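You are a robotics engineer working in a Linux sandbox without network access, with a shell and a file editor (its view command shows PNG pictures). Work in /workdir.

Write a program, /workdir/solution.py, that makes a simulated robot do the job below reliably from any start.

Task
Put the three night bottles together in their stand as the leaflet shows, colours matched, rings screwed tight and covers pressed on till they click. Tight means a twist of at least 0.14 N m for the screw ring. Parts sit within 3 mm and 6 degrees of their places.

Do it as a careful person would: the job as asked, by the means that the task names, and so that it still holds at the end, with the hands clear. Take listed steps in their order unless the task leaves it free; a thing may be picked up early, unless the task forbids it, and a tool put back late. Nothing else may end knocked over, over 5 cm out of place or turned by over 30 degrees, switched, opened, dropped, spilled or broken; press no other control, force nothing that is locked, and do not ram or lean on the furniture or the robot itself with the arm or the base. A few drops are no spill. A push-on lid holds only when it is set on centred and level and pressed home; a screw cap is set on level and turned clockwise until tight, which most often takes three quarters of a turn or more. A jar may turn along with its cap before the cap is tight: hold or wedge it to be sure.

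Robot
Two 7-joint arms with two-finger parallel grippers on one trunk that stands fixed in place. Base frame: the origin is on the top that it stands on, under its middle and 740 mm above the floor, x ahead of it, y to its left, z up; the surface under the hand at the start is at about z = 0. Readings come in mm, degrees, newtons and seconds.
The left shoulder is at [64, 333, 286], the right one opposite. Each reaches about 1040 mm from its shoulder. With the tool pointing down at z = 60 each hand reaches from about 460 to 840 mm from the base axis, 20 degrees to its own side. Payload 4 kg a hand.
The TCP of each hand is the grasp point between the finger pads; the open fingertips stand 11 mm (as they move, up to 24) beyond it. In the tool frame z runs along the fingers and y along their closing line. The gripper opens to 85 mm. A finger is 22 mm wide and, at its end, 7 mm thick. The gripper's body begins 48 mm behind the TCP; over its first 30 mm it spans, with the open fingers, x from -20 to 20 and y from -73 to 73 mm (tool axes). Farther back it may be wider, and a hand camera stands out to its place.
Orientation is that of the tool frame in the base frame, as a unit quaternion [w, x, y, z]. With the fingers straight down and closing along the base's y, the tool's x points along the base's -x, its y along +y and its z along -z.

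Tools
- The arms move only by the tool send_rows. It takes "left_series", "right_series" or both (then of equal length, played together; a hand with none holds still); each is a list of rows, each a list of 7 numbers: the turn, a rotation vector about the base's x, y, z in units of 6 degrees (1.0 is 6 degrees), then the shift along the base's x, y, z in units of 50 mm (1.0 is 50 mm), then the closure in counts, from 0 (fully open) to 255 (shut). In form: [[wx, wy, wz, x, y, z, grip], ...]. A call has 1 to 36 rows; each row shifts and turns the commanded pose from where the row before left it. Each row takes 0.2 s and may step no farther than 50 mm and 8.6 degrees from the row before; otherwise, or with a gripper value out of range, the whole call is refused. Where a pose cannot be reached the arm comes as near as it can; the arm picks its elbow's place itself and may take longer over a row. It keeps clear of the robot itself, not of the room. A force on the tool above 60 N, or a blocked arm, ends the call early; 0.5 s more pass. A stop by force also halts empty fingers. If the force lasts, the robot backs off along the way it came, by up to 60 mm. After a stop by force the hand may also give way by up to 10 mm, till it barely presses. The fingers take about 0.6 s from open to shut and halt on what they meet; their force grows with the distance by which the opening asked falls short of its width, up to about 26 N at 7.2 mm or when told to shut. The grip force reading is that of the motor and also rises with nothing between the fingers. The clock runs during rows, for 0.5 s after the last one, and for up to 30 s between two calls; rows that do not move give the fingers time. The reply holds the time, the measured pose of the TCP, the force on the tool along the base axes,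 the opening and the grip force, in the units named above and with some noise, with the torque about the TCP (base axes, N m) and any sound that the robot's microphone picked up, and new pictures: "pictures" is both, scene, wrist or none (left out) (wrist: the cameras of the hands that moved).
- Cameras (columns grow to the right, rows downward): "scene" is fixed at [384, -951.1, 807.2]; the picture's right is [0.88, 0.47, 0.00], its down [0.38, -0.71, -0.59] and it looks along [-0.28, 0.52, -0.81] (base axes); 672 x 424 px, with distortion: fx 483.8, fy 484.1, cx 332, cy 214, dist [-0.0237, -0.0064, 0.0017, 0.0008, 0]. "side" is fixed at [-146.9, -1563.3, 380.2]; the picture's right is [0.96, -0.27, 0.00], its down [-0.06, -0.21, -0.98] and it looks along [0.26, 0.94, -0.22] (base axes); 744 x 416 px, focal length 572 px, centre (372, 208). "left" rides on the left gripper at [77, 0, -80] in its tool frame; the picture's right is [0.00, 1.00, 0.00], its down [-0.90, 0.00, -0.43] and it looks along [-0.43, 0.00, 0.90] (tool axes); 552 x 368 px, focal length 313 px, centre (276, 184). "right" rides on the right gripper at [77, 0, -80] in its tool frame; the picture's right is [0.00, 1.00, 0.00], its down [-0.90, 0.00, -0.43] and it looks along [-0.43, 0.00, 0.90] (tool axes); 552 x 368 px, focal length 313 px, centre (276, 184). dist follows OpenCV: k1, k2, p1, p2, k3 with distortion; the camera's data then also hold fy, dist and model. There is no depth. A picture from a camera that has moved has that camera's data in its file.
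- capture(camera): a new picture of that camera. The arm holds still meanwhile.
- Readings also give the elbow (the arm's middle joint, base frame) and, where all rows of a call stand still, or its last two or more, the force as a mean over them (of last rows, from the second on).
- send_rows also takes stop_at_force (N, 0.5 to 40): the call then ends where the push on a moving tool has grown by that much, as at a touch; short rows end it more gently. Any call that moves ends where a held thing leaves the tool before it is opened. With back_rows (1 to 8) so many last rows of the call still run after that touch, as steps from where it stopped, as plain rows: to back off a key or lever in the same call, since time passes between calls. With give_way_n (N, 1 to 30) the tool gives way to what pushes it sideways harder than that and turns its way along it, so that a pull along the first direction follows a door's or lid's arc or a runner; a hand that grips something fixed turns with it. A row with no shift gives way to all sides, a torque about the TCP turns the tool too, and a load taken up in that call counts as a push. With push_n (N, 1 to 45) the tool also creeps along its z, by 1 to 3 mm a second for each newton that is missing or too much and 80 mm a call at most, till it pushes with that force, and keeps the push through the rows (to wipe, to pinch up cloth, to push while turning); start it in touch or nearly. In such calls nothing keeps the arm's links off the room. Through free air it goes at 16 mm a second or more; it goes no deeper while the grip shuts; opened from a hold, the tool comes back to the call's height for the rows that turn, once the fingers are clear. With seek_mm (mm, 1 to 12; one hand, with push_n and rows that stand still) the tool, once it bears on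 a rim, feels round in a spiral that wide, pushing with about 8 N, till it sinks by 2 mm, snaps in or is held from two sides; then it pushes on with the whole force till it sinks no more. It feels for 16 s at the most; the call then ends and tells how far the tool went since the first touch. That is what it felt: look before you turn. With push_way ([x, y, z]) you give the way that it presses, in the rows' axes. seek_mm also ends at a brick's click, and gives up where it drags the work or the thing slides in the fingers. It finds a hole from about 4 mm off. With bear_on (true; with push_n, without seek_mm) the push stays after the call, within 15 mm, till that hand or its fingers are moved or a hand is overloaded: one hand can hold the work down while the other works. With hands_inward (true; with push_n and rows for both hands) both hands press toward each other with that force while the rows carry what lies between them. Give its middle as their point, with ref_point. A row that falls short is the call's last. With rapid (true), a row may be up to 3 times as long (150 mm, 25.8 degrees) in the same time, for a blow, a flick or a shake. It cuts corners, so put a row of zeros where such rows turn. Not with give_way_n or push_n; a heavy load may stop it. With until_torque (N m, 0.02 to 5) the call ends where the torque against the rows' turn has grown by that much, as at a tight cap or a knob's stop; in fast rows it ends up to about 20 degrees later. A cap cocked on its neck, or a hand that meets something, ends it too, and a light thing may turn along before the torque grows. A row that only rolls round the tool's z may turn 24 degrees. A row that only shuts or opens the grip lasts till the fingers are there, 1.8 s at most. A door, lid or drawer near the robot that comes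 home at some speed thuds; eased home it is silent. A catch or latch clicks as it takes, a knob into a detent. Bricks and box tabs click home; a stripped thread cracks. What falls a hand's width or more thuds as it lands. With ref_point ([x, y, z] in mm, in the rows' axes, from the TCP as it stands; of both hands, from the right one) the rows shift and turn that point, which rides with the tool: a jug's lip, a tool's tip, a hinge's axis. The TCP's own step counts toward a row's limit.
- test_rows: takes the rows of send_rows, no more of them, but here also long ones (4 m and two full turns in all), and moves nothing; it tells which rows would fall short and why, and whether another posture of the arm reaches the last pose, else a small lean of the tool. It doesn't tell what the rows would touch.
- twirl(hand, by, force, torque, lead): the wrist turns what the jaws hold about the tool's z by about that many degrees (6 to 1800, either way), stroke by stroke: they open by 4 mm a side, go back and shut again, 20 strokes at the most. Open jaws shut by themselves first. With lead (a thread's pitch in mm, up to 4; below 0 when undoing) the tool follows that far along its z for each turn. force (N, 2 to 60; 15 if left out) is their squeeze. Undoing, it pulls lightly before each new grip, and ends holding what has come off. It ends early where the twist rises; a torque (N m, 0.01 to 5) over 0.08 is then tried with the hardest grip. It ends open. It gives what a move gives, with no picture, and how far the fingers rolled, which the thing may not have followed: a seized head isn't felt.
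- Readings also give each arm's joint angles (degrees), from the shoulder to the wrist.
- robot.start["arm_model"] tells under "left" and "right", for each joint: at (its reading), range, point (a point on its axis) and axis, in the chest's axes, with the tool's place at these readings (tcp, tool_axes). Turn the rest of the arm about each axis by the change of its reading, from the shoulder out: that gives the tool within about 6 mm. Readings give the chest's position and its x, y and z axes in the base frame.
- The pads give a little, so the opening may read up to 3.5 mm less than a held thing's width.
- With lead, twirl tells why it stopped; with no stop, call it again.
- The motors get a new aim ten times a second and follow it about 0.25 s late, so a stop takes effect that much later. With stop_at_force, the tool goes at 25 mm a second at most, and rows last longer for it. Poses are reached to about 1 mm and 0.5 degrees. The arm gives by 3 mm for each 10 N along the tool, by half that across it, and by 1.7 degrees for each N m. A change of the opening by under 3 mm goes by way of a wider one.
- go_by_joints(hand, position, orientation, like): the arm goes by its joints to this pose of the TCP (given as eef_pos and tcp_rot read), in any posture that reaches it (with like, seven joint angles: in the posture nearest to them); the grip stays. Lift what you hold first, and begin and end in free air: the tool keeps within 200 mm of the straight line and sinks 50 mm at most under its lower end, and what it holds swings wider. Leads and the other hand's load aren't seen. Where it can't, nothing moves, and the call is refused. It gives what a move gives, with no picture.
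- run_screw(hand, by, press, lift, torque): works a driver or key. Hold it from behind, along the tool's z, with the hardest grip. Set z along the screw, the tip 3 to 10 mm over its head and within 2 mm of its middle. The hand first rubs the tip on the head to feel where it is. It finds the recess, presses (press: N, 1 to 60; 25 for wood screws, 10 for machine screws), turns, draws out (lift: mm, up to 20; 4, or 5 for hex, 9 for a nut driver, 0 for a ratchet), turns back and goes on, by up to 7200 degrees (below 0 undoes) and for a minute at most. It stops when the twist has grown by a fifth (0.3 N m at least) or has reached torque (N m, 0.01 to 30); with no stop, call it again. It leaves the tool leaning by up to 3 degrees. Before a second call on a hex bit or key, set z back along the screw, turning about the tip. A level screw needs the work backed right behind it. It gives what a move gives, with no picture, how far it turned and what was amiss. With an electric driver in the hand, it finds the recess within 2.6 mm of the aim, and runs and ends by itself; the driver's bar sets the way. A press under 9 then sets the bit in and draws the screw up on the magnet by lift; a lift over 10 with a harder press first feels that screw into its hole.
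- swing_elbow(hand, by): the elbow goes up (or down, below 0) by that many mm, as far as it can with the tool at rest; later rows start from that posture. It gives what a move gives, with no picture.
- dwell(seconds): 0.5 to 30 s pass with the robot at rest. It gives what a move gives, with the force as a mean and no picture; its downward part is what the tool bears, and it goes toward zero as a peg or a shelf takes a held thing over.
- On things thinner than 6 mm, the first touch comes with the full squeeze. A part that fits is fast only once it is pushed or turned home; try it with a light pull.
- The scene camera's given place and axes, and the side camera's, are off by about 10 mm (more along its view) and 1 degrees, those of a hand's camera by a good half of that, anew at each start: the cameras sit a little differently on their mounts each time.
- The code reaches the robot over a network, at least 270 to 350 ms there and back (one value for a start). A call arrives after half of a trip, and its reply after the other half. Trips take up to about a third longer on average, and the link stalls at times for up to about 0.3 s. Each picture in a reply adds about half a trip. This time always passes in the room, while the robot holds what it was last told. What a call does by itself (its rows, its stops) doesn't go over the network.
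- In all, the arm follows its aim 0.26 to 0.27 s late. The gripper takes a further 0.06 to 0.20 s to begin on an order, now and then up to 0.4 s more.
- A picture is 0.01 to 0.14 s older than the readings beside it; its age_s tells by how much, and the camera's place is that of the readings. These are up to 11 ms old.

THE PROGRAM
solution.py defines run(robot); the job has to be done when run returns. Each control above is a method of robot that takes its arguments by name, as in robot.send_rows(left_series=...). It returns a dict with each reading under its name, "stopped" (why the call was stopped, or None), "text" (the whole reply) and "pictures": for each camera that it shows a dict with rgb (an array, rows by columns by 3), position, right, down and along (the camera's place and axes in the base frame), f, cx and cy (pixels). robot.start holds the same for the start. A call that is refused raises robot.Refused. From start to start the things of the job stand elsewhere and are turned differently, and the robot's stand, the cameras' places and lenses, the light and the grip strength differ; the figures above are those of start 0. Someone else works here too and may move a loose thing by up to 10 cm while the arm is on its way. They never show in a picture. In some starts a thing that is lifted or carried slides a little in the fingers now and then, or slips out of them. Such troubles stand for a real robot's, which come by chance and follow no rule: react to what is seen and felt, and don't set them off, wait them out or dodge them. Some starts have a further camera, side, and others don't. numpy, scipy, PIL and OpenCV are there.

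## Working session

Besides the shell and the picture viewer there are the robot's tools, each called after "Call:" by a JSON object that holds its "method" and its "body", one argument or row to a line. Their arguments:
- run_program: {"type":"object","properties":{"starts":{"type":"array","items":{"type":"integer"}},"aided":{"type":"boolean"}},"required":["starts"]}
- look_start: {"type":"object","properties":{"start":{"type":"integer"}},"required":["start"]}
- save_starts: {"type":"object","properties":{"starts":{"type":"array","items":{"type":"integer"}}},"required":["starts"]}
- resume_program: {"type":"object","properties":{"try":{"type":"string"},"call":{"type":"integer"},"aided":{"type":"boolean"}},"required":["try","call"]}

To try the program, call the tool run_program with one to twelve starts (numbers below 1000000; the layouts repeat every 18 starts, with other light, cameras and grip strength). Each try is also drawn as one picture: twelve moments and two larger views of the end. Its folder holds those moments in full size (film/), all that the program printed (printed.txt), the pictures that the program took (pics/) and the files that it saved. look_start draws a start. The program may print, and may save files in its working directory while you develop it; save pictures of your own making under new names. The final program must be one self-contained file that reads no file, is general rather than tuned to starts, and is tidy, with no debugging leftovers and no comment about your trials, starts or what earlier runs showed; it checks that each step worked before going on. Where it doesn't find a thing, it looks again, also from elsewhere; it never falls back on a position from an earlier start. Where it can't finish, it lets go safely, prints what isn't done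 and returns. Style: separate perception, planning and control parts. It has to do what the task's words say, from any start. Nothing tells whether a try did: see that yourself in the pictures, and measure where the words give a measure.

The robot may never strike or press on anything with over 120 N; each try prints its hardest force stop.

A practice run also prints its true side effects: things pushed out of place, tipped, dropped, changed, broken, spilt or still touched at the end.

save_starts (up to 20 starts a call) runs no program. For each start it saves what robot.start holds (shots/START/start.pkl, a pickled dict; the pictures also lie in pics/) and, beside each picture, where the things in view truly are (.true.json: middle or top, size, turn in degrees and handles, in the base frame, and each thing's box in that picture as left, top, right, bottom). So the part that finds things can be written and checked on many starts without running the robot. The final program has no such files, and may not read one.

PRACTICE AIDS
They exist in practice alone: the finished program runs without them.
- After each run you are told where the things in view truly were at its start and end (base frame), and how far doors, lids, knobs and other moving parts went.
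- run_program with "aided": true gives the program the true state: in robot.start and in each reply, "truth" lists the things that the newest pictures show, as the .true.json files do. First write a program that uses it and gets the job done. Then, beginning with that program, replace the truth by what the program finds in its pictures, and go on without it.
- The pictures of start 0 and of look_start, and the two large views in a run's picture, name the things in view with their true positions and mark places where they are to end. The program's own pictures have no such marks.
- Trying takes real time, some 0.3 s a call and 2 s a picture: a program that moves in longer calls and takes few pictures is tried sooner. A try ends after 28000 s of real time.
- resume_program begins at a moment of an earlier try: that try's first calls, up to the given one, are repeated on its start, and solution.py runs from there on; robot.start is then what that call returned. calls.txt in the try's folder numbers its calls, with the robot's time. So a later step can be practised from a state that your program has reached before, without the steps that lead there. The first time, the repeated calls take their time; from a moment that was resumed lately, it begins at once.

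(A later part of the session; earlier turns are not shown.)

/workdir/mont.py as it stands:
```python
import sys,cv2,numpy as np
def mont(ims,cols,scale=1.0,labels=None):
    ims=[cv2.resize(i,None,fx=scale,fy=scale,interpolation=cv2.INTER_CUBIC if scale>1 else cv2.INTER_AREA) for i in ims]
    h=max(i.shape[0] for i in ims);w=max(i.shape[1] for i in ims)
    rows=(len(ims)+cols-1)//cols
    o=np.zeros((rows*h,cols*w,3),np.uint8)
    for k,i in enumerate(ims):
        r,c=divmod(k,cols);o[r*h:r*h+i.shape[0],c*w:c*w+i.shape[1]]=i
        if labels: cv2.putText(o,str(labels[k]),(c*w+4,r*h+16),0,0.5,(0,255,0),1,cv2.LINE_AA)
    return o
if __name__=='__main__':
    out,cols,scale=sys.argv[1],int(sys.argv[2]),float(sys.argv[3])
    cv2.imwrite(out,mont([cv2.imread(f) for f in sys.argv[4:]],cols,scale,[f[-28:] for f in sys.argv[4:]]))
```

View /workdir/view/a.png

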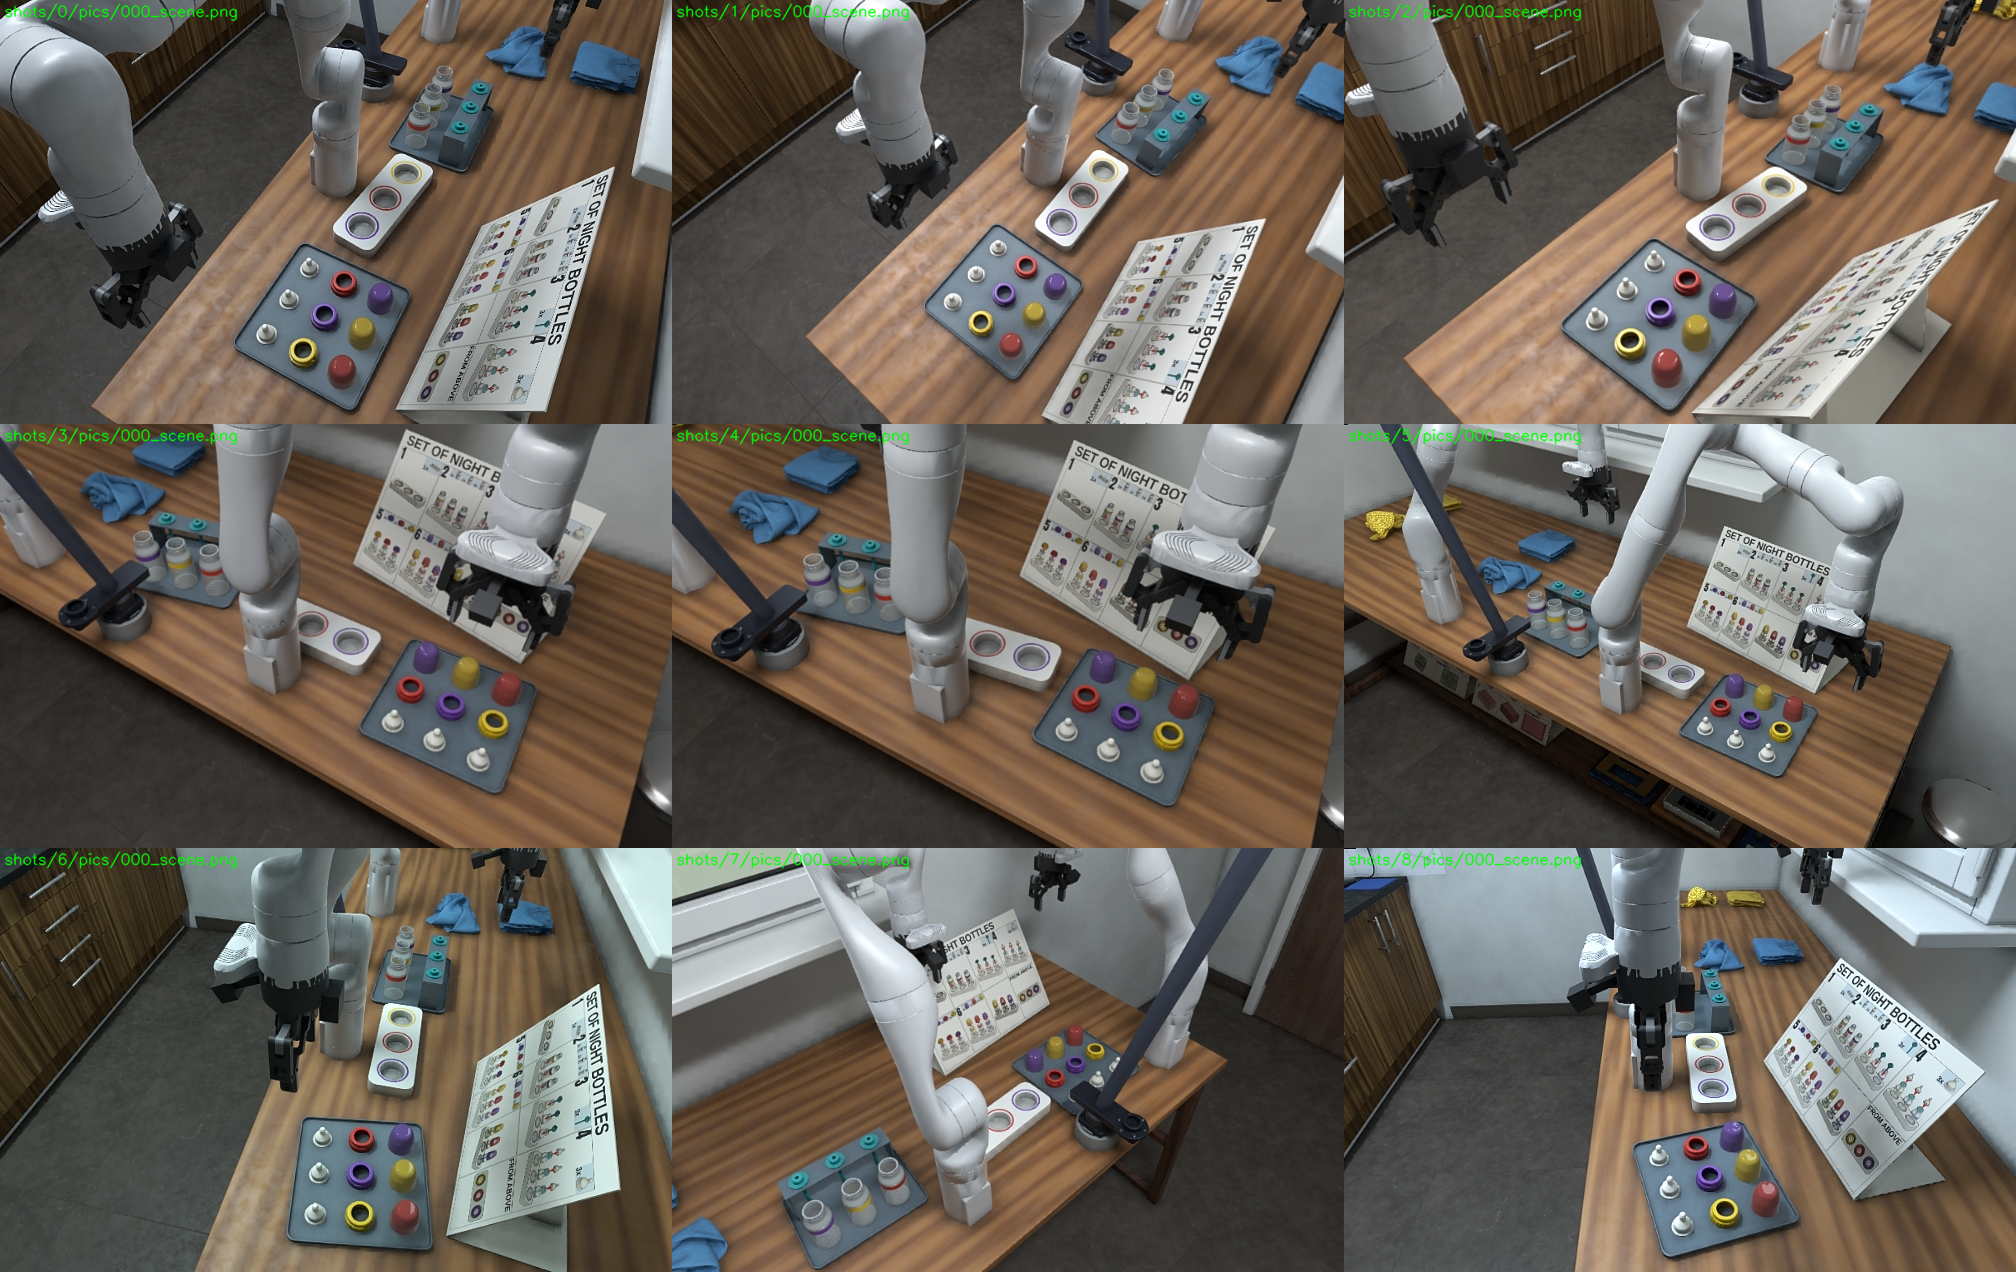

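View /workdir/view/b.png

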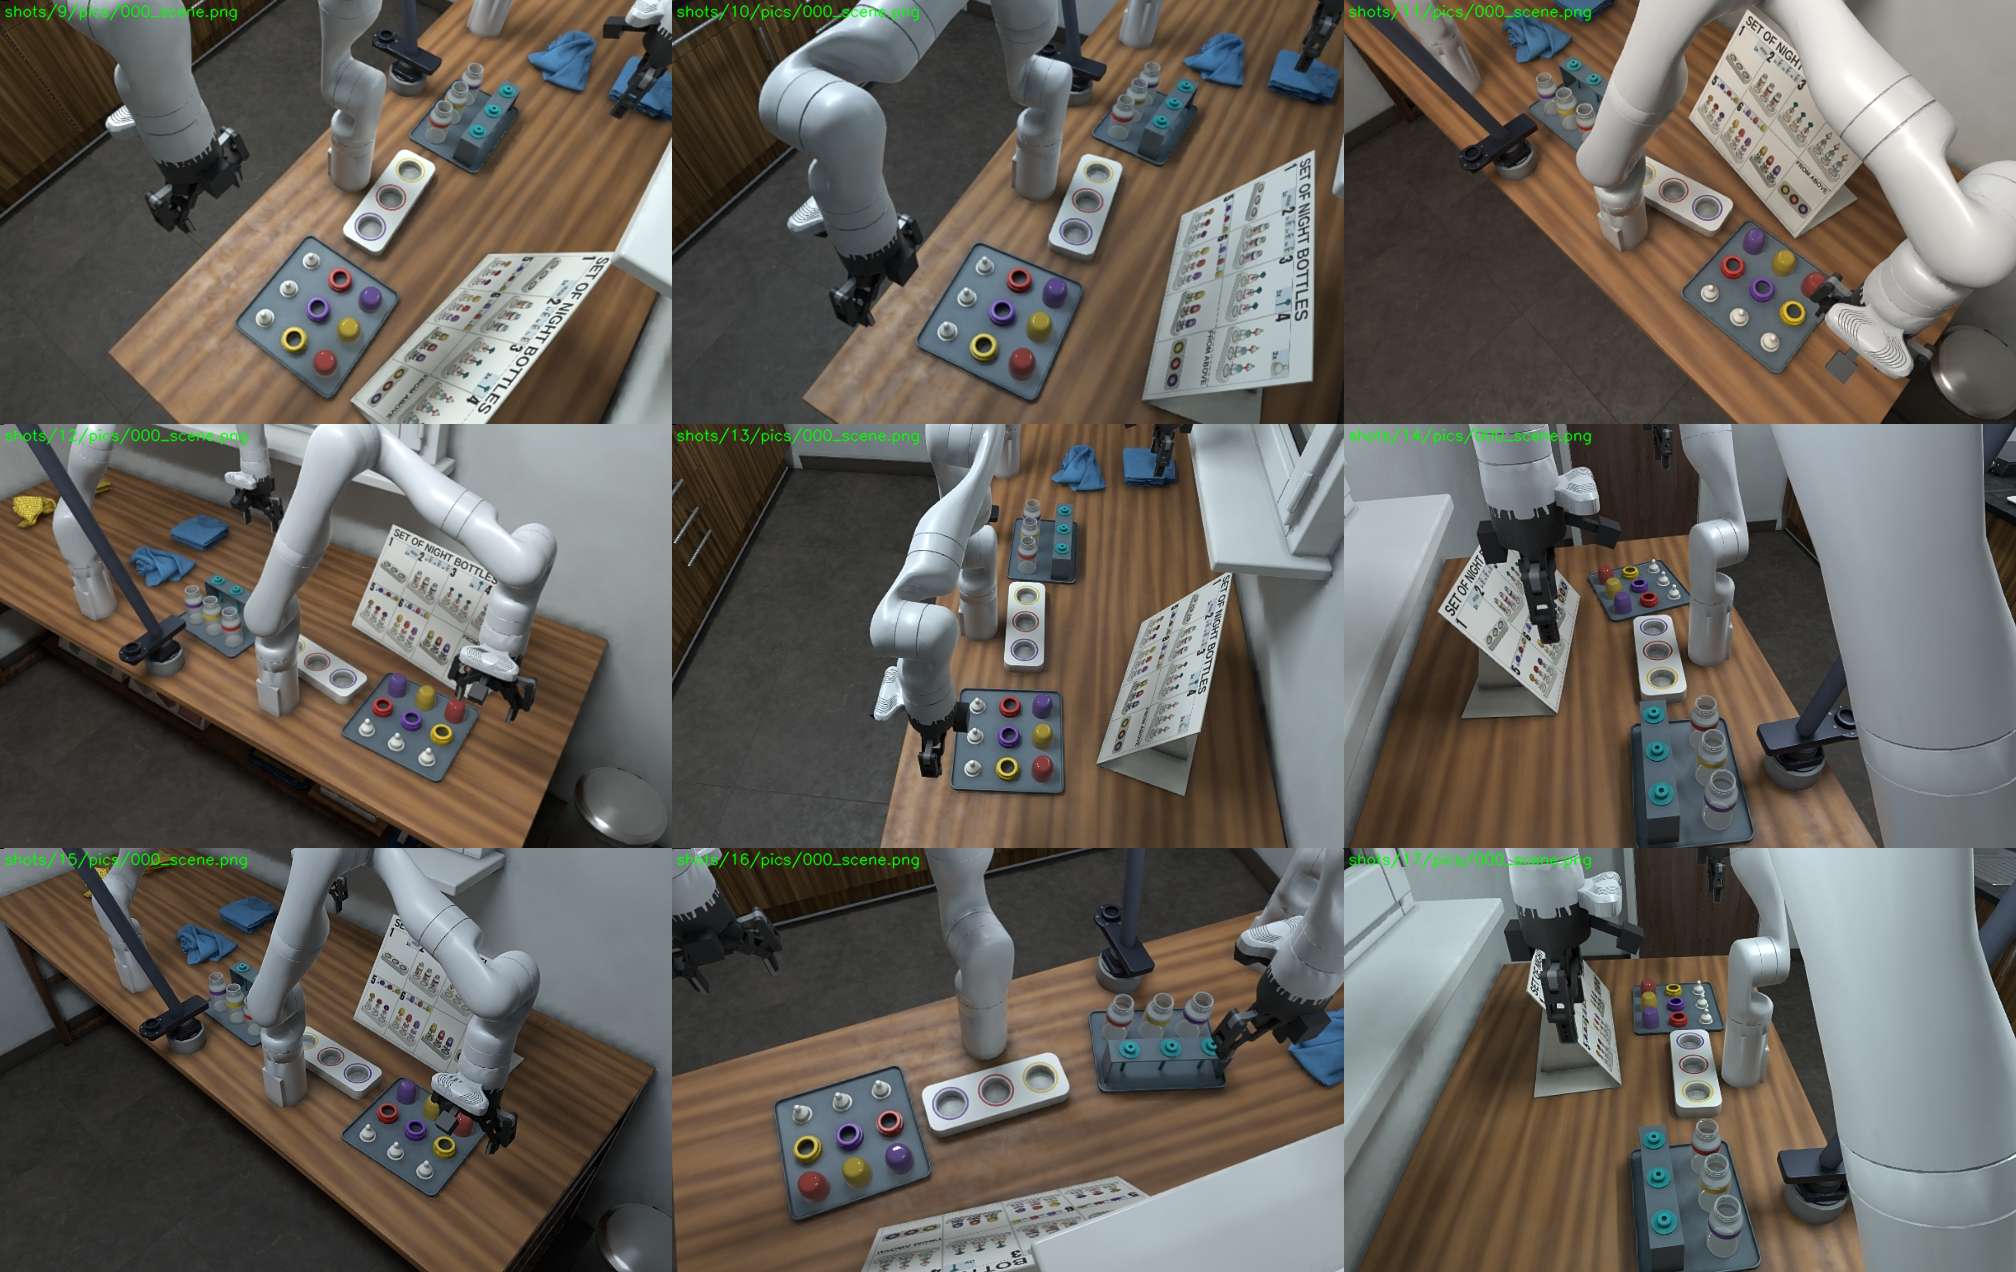

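```bash
cd /workdir; python3 -c "
import cv2
from mont import mont
a=cv2.imread('shots/8/pics/000_scene.png')[100:360,410:650]
b=cv2.imread('shots/0/pics/000_side.png')[120:330,320:630]
cv2.imwrite('view/a.png',mont([cv2.resize(a,None,fx=4,fy=4,interpolation=cv2.INTER_CUBIC),cv2.resize(b,None,fx=3.3,fy=3.3,interpolation=cv2.INTER_CUBIC)],2))
"; python3 mont.py view/b.png 3 0.9 shots/{1,3,7,8,14,16}/pics/000_side.png shots/7/pics/000_{left,right}.png shots/3/pics/000_right.png
```

```text
(no output)
```

View /workdir/view/a.png

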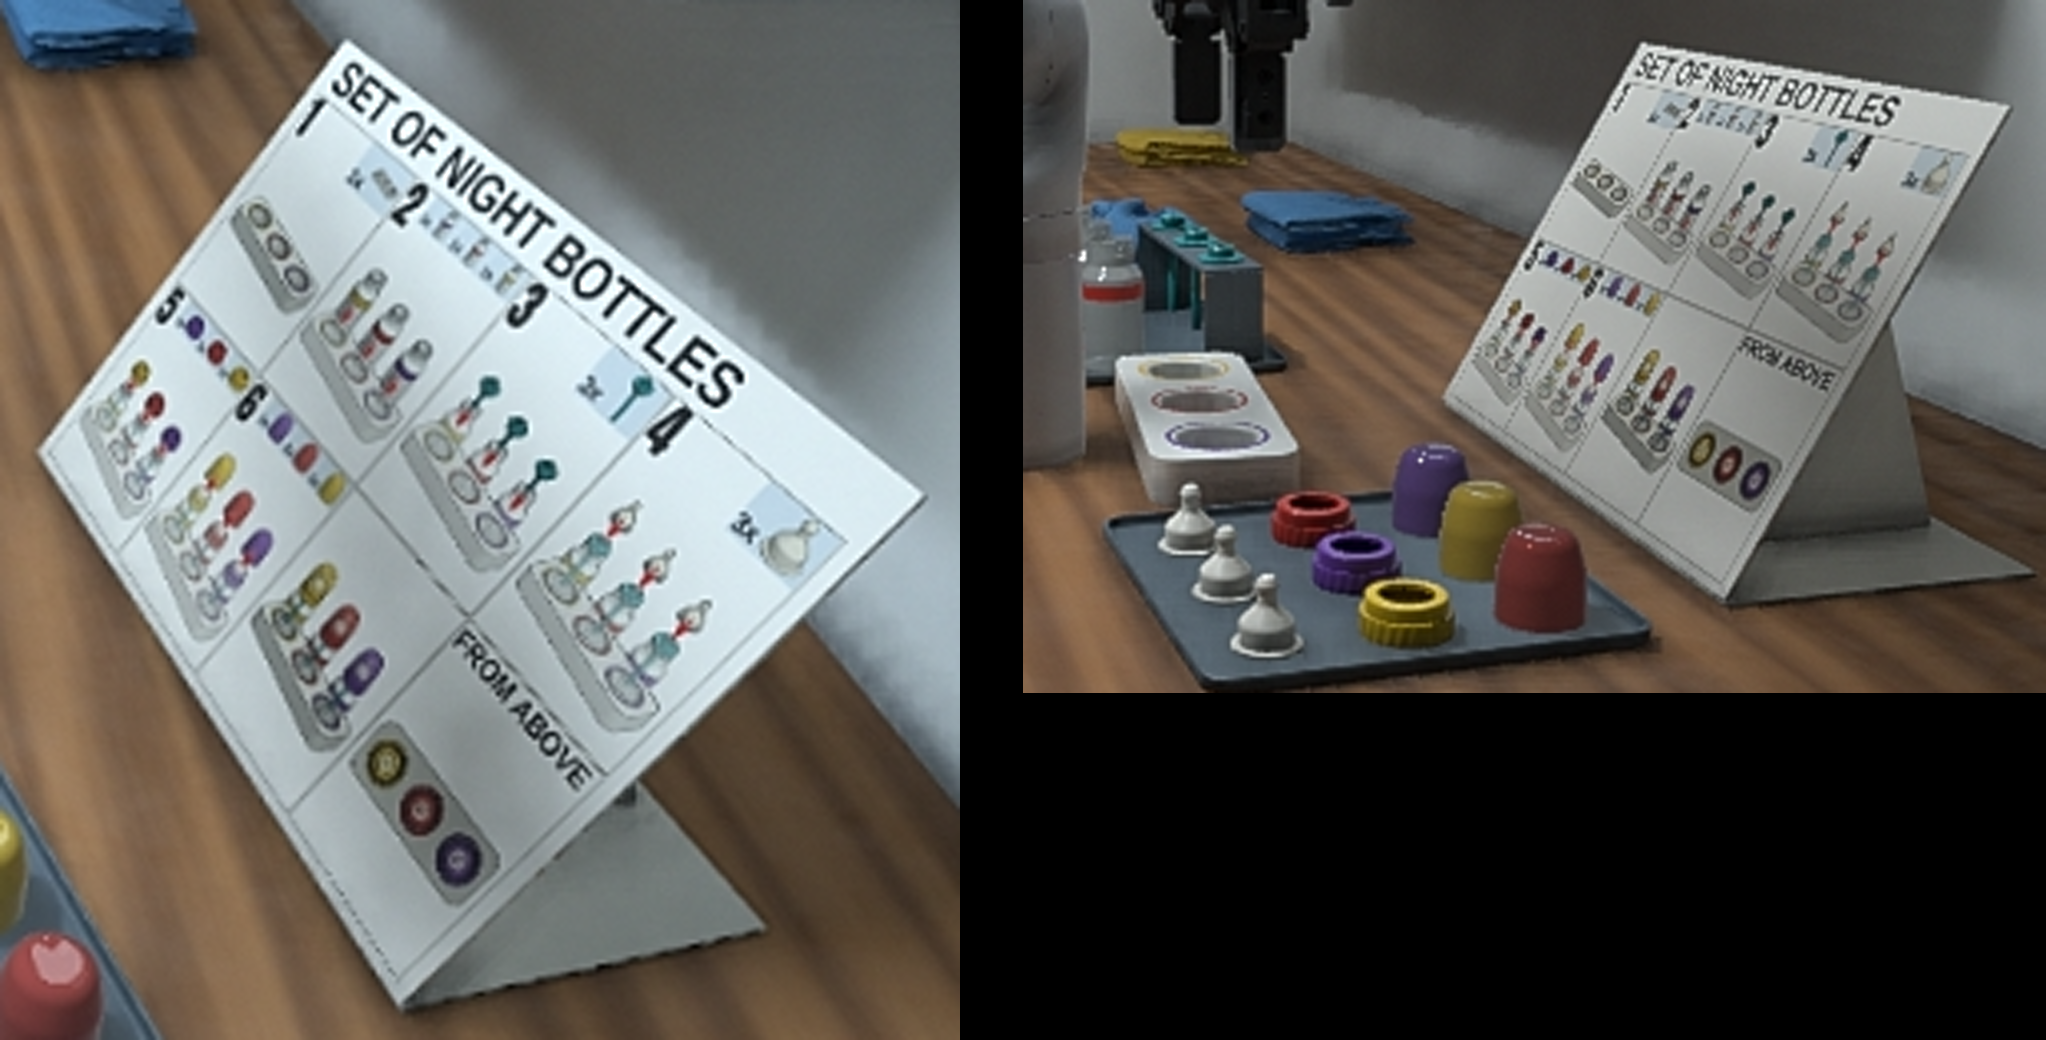

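View /workdir/view/b.png

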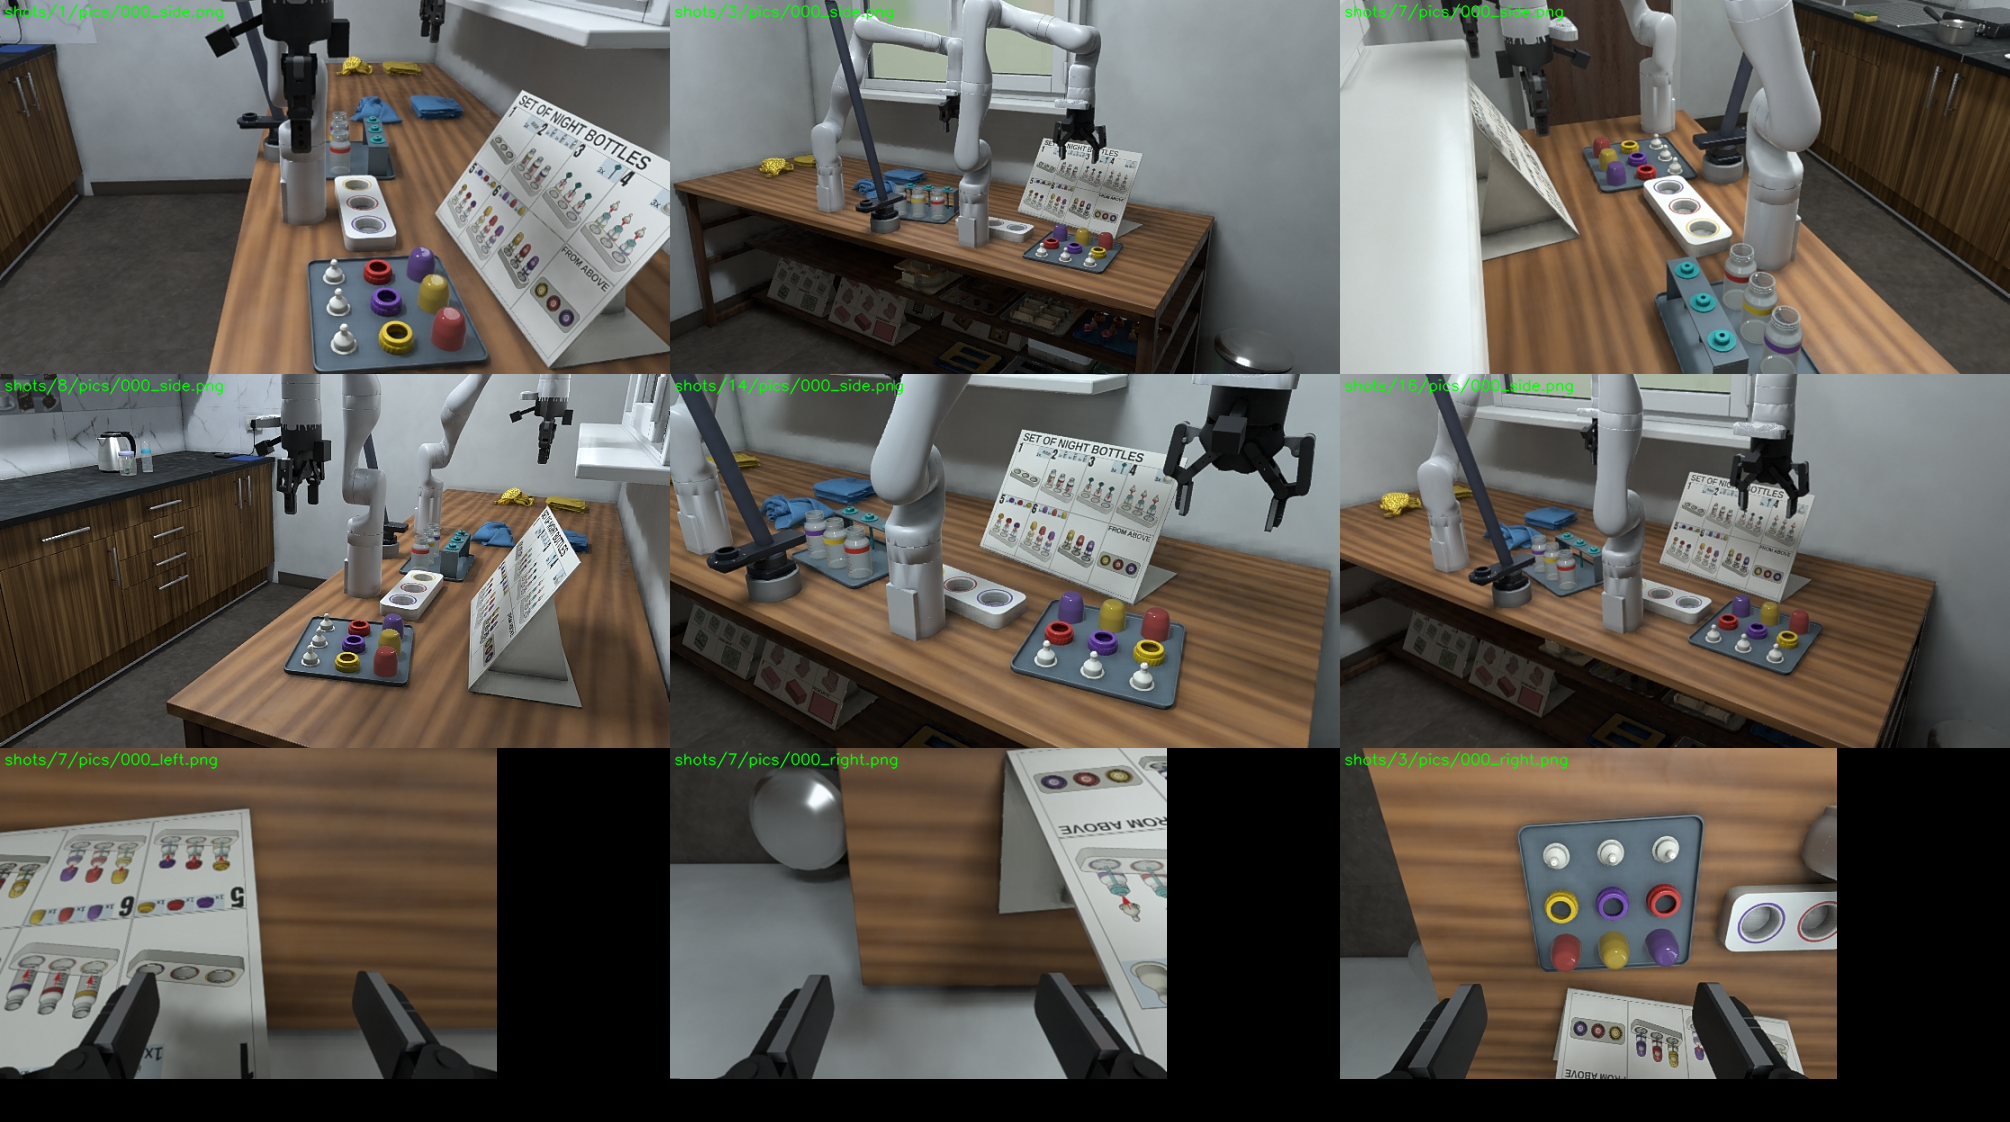

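```bash
cd /workdir; cat > kin.py <<'E'
import numpy as np,pickle
from scipy.spatial.transform import Rotation as Rot
def rot(axis,deg):
    a=np.asarray(axis,float);a=a/np.linalg.norm(a);t=np.radians(deg)
    K=np.array([[0,-a[2],a[1]],[a[2],0,-a[0]],[-a[1],a[0],0]])
    return np.eye(3)+np.sin(t)*K+(1-np.cos(t))*K@K
class Model:
    def __init__(s,start,side):
        m=start['arm_model'][side]
        s.at=np.array(m['at']);s.rng=np.array(m['range']);c=np.array(start['chest position']);A=np.array(start['chest axes']).T
        s.P=np.array(m['point'])@A.T+c;s.A=np.array(m['axis'])@A.T;s.tcp=A@np.array(m['tcp'])+c;s.R=A@np.array(m['tool_axes']).T
    def fk(s,q):
        R=np.eye(3);t=np.zeros(3);P=[];A=[]
        for i in range(7):
            p=R@s.P[i]+t;a=R@s.A[i];P.append(p);A.append(a)
            Q=rot(a,q[i]-s.at[i]);R=Q@R;t=Q@(t-p)+p
        return R@s.tcp+t,R@s.R,np.array(P),np.array(A)
    def ik(s,p,R,q0,it=100):
        q=np.array(q0,float)
        for k in range(it):
            x,Q,P,A=s.fk(q)
            e=np.r_[p-x,200*Rot.from_matrix(R@Q.T).as_rotvec()]
            if np.linalg.norm(e)<0.05:break
            J=np.vstack([np.cross(A,x-P).T,200*A.T])
            free=np.ones(7,bool)
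            for _ in range(3):
                Jf=J*free
                d=np.degrees(Jf.T@np.linalg.solve(Jf@Jf.T+25*np.eye(6),e))
                bad=((q<=s.rng[:,0]+1e-6)&(d<0))|((q>=s.rng[:,1]-1e-6)&(d>0))
                if not bad.any():break
                free&=~bad
            d*=min(1,15/np.abs(d).max())
            q=np.clip(q+d,s.rng[:,0],s.rng[:,1])
        return q,np.linalg.norm(e)
if __name__=='__main__':
    np.set_printoptions(precision=1,suppress=True,linewidth=150)
    st=pickle.load(open('shots/0/start.pkl','rb'))
    for side in('left','right'):
        m=Model(st,side);x,R,P,A=m.fk(np.zeros(7));print(side,x,R,P,A,sep='\n')
    m=Model(st,'right')
    D=np.diag([-1.,1,-1])
    for z in (60,90,110,130,160,200):
      for r in (110,125,150,180,200,220):
        for tilt in range(0,50,2):
            R=rot([0,1,0],tilt)@D@rot([0,0,1],180)
            q,e=m.ik(np.array([60+r,-330,z]),R,[0,0,0,130,0,50,0])
            if e<0.5:print(z,r,tilt,q);break
E
python3 kin.py
```

```text
left
[  59.9  328.8 1330.6]
[[-1.  0. -0.]
 [-0. -1.  0.]
 [-0.  0.  1.]]
[[  59.8  330.   157.6]
 [  59.8  335.4  285.9]
 [  59.8  341.7  496.3]
 [  59.8  335.4  706.7]
 [  59.8  329.1  915.1]
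 [  59.8  328.9 1021.1]
 [  59.9  328.8 1188.5]]
[[ 0.  0. -1.]
 [-0.  1.  0.]
 [ 0.  0.  1.]
 [-0.  1. -0.]
 [ 0.  0.  1.]
 [-0.  1. -0.]
 [-0.  0.  1.]]
right
[  60.  -328.6 1330.6]
[[-1.  0.  0.]
 [-0. -1.  0.]
 [ 0.  0.  1.]]
[[  60.  -330.   157.6]
 [  60.  -335.4  285.9]
 [  59.9 -341.8  496.3]
 [  60.  -335.4  706.7]
 [  60.  -328.9  915.2]
 [  60.  -328.8 1021.1]
 [  60.  -328.6 1188.6]]
[[ 0.  0.  1.]
 [-0.  1.  0.]
 [-0.  0. -1.]
 [-0.  1.  0.]
 [-0.  0. -1.]
 [-0.  1. -0.]
 [-0. -0. -1.]]
60 110 24 [ -9.1  29.4 -11.5 144.8   9.3  30.7 -11.2]
60 125 20 [-17.7  28.9 -22.7 145.   19.   29.6 -22.7]
60 150 14 [-34.6  33.  -46.4 145.   41.3  32.7 -48.9]
60 180 8 [-32.9  29.9 -43.2 145.   44.   27.7 -49.6]
60 200 4 [-36.9  31.4 -49.1 145.   54.2  28.3 -60. ]
60 220 0 [-45.4  39.8 -64.7 145.   69.5  38.2 -77.6]
90 110 20 [-44.   32.3 -59.4 145.   33.   43.4 -45.2]
90 125 18 [ -9.9  18.8 -11.7 145.    5.6  34.7  -7. ]
90 150 12 [-21.   17.9 -25.2 145.   13.   31.4 -15.8]
90 180 6 [-18.1  16.  -21.3 145.   12.3  26.6 -14.1]
90 200 2 [-22.1  16.1 -26.  145.   17.6  23.4 -19.6]
90 220 0 [ -0.3  14.7   0.1 144.2  -0.1  21.    0.5]
110 110 18 [-36.1  17.7 -43.2 145.   14.8  41.1 -20.4]
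110 125 14 [-52.3  23.9 -66.  145.   27.6  42.6 -37.7]
110 150 10 [-12.9  10.6 -14.3 145.    4.2  34.8  -5. ]
110 180 4 [-11.    9.4 -11.9 145.    3.7  29.9  -4.2]
110 200 0 [-16.5   9.5 -18.1 145.    6.7  26.2  -7.4]
110 220 0 [ -0.2  10.6   0.1 142.4  -0.   27.    0.4]
130 110 14 [-65.7  25.5 -83.7 145.   27.3  49.7 -41.5]
130 125 12 [-23.6   5.7 -24.8 145.    3.2  41.9  -3.9]
130 150 6 [-42.    5.1 -43.5 145.    5.5  37.5  -6.2]
130 180 0 [-49.1   5.  -50.6 145.    7.3  32.   -7.7]
130 200 0 [ -0.3   4.4   0.1 143.4  -0.   32.2   0.4]
130 220 0 [ -0.2   6.8   0.1 140.4  -0.   32.8   0.4]
160 110 8 [-62.1 -11.1 -50.3 145.   -8.8  50.4  19.1]
160 125 6 [-21.5  -6.8 -18.4 145.   -2.4  47.5   5.1]
160 150 0 [-59.1 -12.1 -46.8 145.  -12.7  44.1  22.1]
160 180 0 [ -0.4  -3.7   0.  142.5   0.   41.2   0.4]
160 200 0 [ -0.3  -0.9   0.1 139.9   0.   41.    0.4]
160 220 0 [ -0.3   1.8   0.1 137.1   0.   41.1   0.4]
200 110 0 [ -0.7 -21.8   0.  143.9   0.   57.9   0.7]
200 125 0 [ -0.6 -18.9   0.  142.6   0.   56.3   0.6]
200 150 0 [ -0.6 -14.4  -0.  140.3   0.   54.2   0.5]
200 180 0 [ -0.4  -9.5   0.  137.    0.   52.5   0.4]
200 200 0 [ -0.3  -6.4   0.1 134.6   0.   51.7   0.4]
200 220 0 [ -0.3  -3.5   0.1 132.1   0.   51.3   0.3]
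```

Call:
{"method": "look_start", "body": {
  "start": 16
}}

```text
time: 0.0
left_eef_pos: [374.1, -39.3, 305.9]
left_tcp_rot: [0.0, 0.0, 1.0, 0.0]
left_wrist_force: [0.4, 0.6, -0.1]
left_ft_torque: [-0.01, 0.0, -0.01]
left_width: 85.4
left_grip_force: 0.1
left_joint angles: [52.0, 24.5, 4.0, 75.3, -1.7, 80.3, 132.0]
left_elbow: [171.9, 197.5, 672.5]
right_eef_pos: [62.0, -676.7, 353.9]
right_tcp_rot: [0.0, 0.0, 1.0, 0.0]
right_wrist_force: [-0.4, 0.7, -0.4]
right_ft_torque: [0.0, 0.03, 0.02]
right_width: 85.2
right_grip_force: 0.1
right_joint angles: [-82.2, 4.6, 8.5, 93.1, -0.7, 82.4, -89.3]
right_elbow: [61.6, -365.6, 704.4]
chest position: [0.0, -0.0, 285.7]
chest axes: [[1.0, 0.0, 0.0], [0.0, 1.0, 0.0], [0.0, 0.0, 1.0]]
pictures: runs/002_start16/pics/000_scene.png, runs/002_start16/pics/000_right.png, runs/002_start16/pics/000_left.png, runs/002_start16/pics/000_side.png
```

View /workdir/runs/002_start16/pics/000_scene.png

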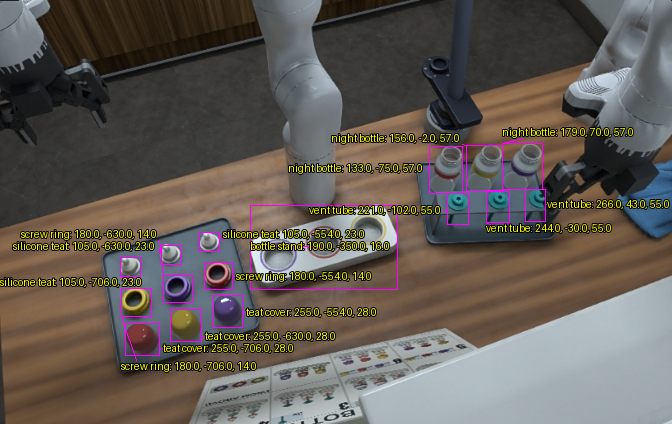

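```bash
cd /workdir; cat > devlib.py <<'E'
import numpy as np
from scipy.spatial.transform import Rotation as Rot
np.set_printoptions(precision=2,suppress=True,linewidth=170)
def frame(az,tilt):
    a,t=np.radians(az),np.radians(tilt)
    u=np.array([np.cos(a),np.sin(a),0]);k=np.array([0,0,1.])
    z=-(np.sin(t)*u+np.cos(t)*k);x=np.cos(t)*u-np.sin(t)*k
    return np.column_stack([x,np.cross(z,x),z])
def qmat(q): return Rot.from_quat([q[1],q[2],q[3],q[0]]).as_matrix()
def aztilt(R):
    y=R[:,1];az=np.degrees(np.arctan2(y[0],-y[1]));u=np.array([np.cos(np.radians(az)),np.sin(np.radians(az)),0])
    return az,np.degrees(np.arctan2(-R[:,2]@u,-R[2,2]))
class Arm:
    def __init__(s,robot,side,grip=0):
        s.robot=robot;s.side=side;s.grip=grip;s.take(robot.start)
    def take(s,r):
        s.r=r;k=s.side
        s.p=np.array(r[k+'_eef_pos']);s.R=qmat(r[k+'_tcp_rot']);s.q=np.array(r[k+'_joint angles']);s.F=np.array(r[k+'_wrist_force']);s.T=np.array(r[k+'_ft_torque']);s.w=r[k+'_width']
        return r
    def show(s,tag=''):
        print(f"[{s.r['time']:.1f}] {s.side} {tag} p={s.p} azt={np.array(aztilt(s.R))} q={s.q} F={s.F} T={s.T} w={s.w} gf={s.r[s.side+'_grip_force']} stop={s.r['stopped']}")
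        ex=[l for l in s.r['text'].split('\n') if not l.startswith(('left_','right_','time:','chest','pictures'))]
        if ex: print('     ',' | '.join(ex))
    def rows_to(s,way,step=40,turn=8,grip=None):
        g=s.grip if grip is None else grip
        rows=[];p,R=s.p,s.R
        for p1,R1 in way:
            p1=np.array(p1,float);w=Rot.from_matrix(R1@R.T).as_rotvec(degrees=True);d=p1-p
            n=max(1,int(np.ceil(max(np.linalg.norm(d)/step,np.linalg.norm(w)/turn))))
            rows+=[[*(w/n/6),*(d/n/50),g]]*n;p,R=p1,R1
        return [[float(x) for x in r] for r in rows]
    def send(s,rows,tag='',**kw):
        for i in range(0,len(rows),36):
            k=dict(kw)
            if i+36<len(rows):k.pop('pictures',None)
            s.take(s.robot.send_rows(**{s.side+'_series':rows[i:i+36]},**k))
            if s.r['stopped']:break
        s.grip=rows[-1][6];s.show(tag);return s.r
    def go(s,*way,step=40,turn=8,tag='',**kw):
        return s.send(s.rows_to([(w[0],frame(w[1],w[2])) for w in way],step,turn),tag,**kw)
    def shift(s,d,step=40,tag='',**kw):
        return s.send(s.rows_to([(s.p+np.array(d),s.R)],step),tag,**kw)
    def close(s,g,tag='grip',**kw):
        return s.send([[0,0,0,0,0,0,g]],tag,**kw)
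    def cam(s,pos,az,tilt):
        R=frame(az,tilt);return (np.array(pos)-R@[77,0,-80],az,tilt)
E
cat > solution.py <<'E'
import sys,os
sys.path.insert(0,'/workdir')
print(os.getcwd(),os.listdir('.'))
from devlib import *
def run(robot):
    R=Arm(robot,'right');L=Arm(robot,'left')
    R.go(((250,-620,230),180,25),pictures='wrist',tag='leaflet')
    R.go(((280,-640,130),180,25),pictures='wrist',tag='leaflet2')
    R.go(((290,-530,130),170,25),pictures='wrist',tag='leaflet3')
    R.go(((200,-640,130),180,0),pictures='wrist',tag='parts')
    R.go(((170,-700,70),-90,10),pictures='wrist',tag='parts')
    R.go(((170,-600,200),-90,0),((260,-450,220),-45,-10),((300,-340,200),0,-20),pictures='both',tag='stand')
    R.go(((230,-340,120),0,20),pictures='both',tag='stand')
    R.go(((230,-340,220),0,10),((250,-230,220),20,0),((220,-130,160),40,0),pictures='both',tag='bottles')
    print(R.r['text'])
E
```

```text
(no output)
```

Call:
{"method": "run_program", "body": {
  "starts": [0],
  "aided": true
}}

```text
start 0: the program ran to its end; ended at 25 s after 8 calls; force stops 0; side effects: none; picture: runs/003_start0/film.png
truly, at the start (base frame, mm): bottle stand middle [185.0, -344.0, 16.0], turned -98.0 degrees; night bottle middle [170.0, -54.0, 57.0], turned -90.0 degrees; vent tube middle [261.0, 23.0, 55.0], turned -90.0 degrees; silicone teat middle [122.0, -556.0, 23.0], turned -90.0 degrees; night bottle middle [170.0, -130.0, 57.0], turned -90.0 degrees; vent tube middle [262.0, -53.0, 55.0], turned -90.0 degrees; silicone teat middle [122.0, -632.0, 23.0], turned -90.0 degrees; night bottle middle [169.0, 22.0, 57.0], turned -90.0 degrees; vent tube middle [262.0, -129.0, 55.0], turned -90.0 degrees; silicone teat middle [121.0, -708.0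, 23.0], turned -90.0 degrees; screw ring middle [196.0, -708.0, 14.0], turned 90.0 degrees; teat cover middle [272.0, -632.0, 28.0], turned 90.0 degrees; screw ring middle [197.0, -556.0, 14.0], turned 90.0 degrees; teat cover middle [271.0, -708.0, 28.0], turned 90.0 degrees; screw ring middle [197.0, -632.0, 14.0], turned 90.0 degrees; teat cover middle [272.0, -556.0, 28.0], turned 90.0 degrees
truly, at the end (base frame, mm): bottle stand middle [185.0, -344.0, 16.0], turned -98.0 degrees; night bottle middle [170.0, -54.0, 57.0], turned -90.0 degrees; vent tube middle [261.0, 23.0, 55.0], turned -90.0 degrees; silicone teat middle [122.0, -556.0, 23.0], turned -90.0 degrees; night bottle middle [170.0, -130.0, 57.0], turned -90.0 degrees; vent tube middle [262.0, -53.0, 55.0], turned -90.0 degrees; silicone teat middle [122.0, -632.0, 23.0], turned -90.0 degrees; night bottle middle [169.0, 22.0, 57.0], turned -90.0 degrees; vent tube middle [262.0, -129.0, 55.0], turned -90.0 degrees; silicone teat middle [121.0, -708.0, 23.0], turned -90.0 degrees; screw ring middle [196.0, -708.0, 14.0], turned 90.0 degrees; teat cover middle [272.0, -632.0, 28.0], turned 90.0 degrees; screw ring middle [197.0, -556.0, 14.0], turned 90.0 degrees; teat cover middle [271.0, -708.0, 28.0], turned 90.0 degrees; screw ring middle [197.0, -632.0, 14.0], turned 90.0 degrees; teat cover middle [272.0, -556.0, 28.0], turned 90.0 degrees
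[100.0, -260.0]
[4.5] right leaflet2 p=[ 279.2 -641.   128. ] azt=[-179.64   25.18] q=[-68.4  22.2   7.9 126.3 -50.6  36.6 -61.3] F=[-1.1  0.  -0.1] T=[-0.01 -0.01  0.  ] w=85.3 gf=0.0 stop=None
      right joints allow a turn about the tool's z of: [120.0, -360.0]
[7.4] right leaflet3 p=[ 291.2 -530.2  130.9] azt=[169.78  25.05] q=[-82.5  12.5 -25.7 144.9 -63.1  14.5 -71.7] F=[ 0.2  0.1 -0.1] T=[-0.01  0.01 -0.05] w=85.3 gf=0.1 stop=None
      right joints allow a turn about the tool's z of: [100.0, -360.0]
[10.0] right parts p=[ 197.5 -640.5  129.1] azt=[180.    -0.11] q=[ -54.5   19.8   14.9  121.5   -7.7   39.8 -105.5] F=[-0.6  0.3 -0.3] T=[ 0.05  0.01 -0.03] w=85.3 gf=0.1 stop=None
      right joints allow a turn about the tool's z of: [140.0, -360.0]
[14.1] right parts p=[ 171.7 -698.5   69.8] azt=[-89.95   9.98] q=[-82.7  36.7 -10.4 106.8   4.3  46.5 -19.3] F=[-0.5  0.1  0.7] T=[-0.02  0.03  0.  ] w=85.3 gf=0.0 stop=None
      right joints allow a turn about the tool's z of: [220.0, -250.0]
[18.5] right stand p=[ 300.5 -341.3  199.9] azt=[ -0.19 -19.92] q=[-39.3 -16.  -25.1 143.9 -20.6  32.7  29.6] F=[ 0.5 -0.5 -0.7] T=[-0.03  0.04  0.02] w=85.3 gf=0.1 stop=None
      right joints allow a turn about the tool's z of: [270.0, -190.0]
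[20.8] right stand p=[ 230.  -338.2  119.8] azt=[-0.31 20.04] q=[-33.5  22.6 -39.1 133.1  15.1  50.3 -17.9] F=[0.8 0.7 0.4] T=[-0.02  0.01 -0.02] w=85.3 gf=0.2 stop=None
      right joints allow a turn about the tool's z of: [240.0, -280.0]
[24.2] right bottles p=[ 218.3 -129.1  161.8] azt=[39.99  0.12] q=[ -3.8  16.  -65.6 130.2  21.   45.2 -36.1] F=[-0.2 -0.1  0.2] T=[-0.01 -0.01  0.01] w=85.3 gf=0.0 stop=None
      right joints allow a turn about the tool's z of: [160.0, -290.0]
time: 24.2
left_eef_pos: [373.4, -47.5, 294.6]
left_tcp_rot: [0.001, 0.0, 1.0, -0.001]
left_wrist_force: [0.7, -0.7, -0.7]
left_ft_torque: [-0.02, -0.03, 0.02]
left_width: 85.2
left_grip_force: 0.1
left_joint angles: [53.4, 25.5, 5.3, 75.8, -2.3, 78.7, 131.7]
left_elbow: [172.6, 185.8, 664.2]
right_eef_pos: [218.3, -129.1, 161.8]
right_tcp_rot: [0.003, 0.94, 0.342, 0.0]
right_wrist_force: [-0.2, -0.1, 0.2]
right_ft_torque: [-0.01, -0.01, 0.01]
right_width: 85.3
right_grip_force: 0.0
right_joint angles: [-3.8, 16.0, -65.6, 130.2, 21.0, 45.2, -36.1]
right_elbow: [168.4, -345.5, 694.6]
right joints allow a turn about the tool's z of: [160.0, -290.0]
chest position: [-0.1, 0.0, 285.9]
chest axes: [[1.0, 0.0, 0.0], [0.0, 1.0, 0.0], [0.0, 0.0, 1.0]]
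```

```bash
cd /workdir; ls -R runs/003_start0 | head -80; head -5 runs/003_start0/printed.txt; cat runs/003_start0/calls.txt | cut -c1-200; python3 mont.py view/a.png 3 1.2 $(ls runs/003_start0/pics/*right.png | tail -8)
```

```text
runs/003_start0:
calls.txt
film
film.png
pics
printed.txt
solution.py

runs/003_start0/film:
00_0s.png
01_7s.png
02_7s.png
03_14s.png
04_14s.png
05_19s.png
06_19s.png
07_21s.png
08_21s.png
09_24s.png
10_24s.png
11_25s.png

runs/003_start0/pics:
000_left.json
000_left.png
000_right.json
000_right.png
000_scene.json
000_scene.png
000_side.json
000_side.png
001_right.json
001_right.png
002_right.json
002_right.png
003_right.json
003_right.png
005_right.json
005_right.png
006_right.json
006_right.png
008_right.json
008_right.png
008_scene.json
008_scene.png
009_right.json
009_right.png
009_scene.json
009_scene.png
010_right.json
010_right.png
010_scene.json
010_scene.png
/workdir/runs/003_start0 ['.link', 'solution.py', 'printed.txt', 'pics']
[2.9] right leaflet p=[ 250.1 -620.   232.6] azt=[179.86  24.82] q=[-65.    6.   14.7 121.5 -33.2  52.7 -80.1] F=[ 0.1 -0.9  0.2] T=[ 0.03  0.   -0.01] w=85.3 gf=0.0 stop=None
      right joints allow a turn about the tool's z of: [100.0, -260.0]
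[4.5] right leaflet2 p=[ 279.2 -641.   128. ] azt=[-179.64   25.18] q=[-68.4  22.2   7.9 126.3 -50.6  36.6 -61.3] F=[-1.1  0.  -0.1] T=[-0.01 -0.01  0.  ] w=85.3 gf=0.0 stop=None
      right joints allow a turn about the tool's z of: [120.0, -360.0]
1 2.9 s send_rows
2 4.5 s send_rows
3 7.4 s send_rows
4 10.0 s send_rows
5 14.1 s send_rows
6 18.5 s send_rows
7 20.8 s send_rows
8 24.2 s send_rows
```

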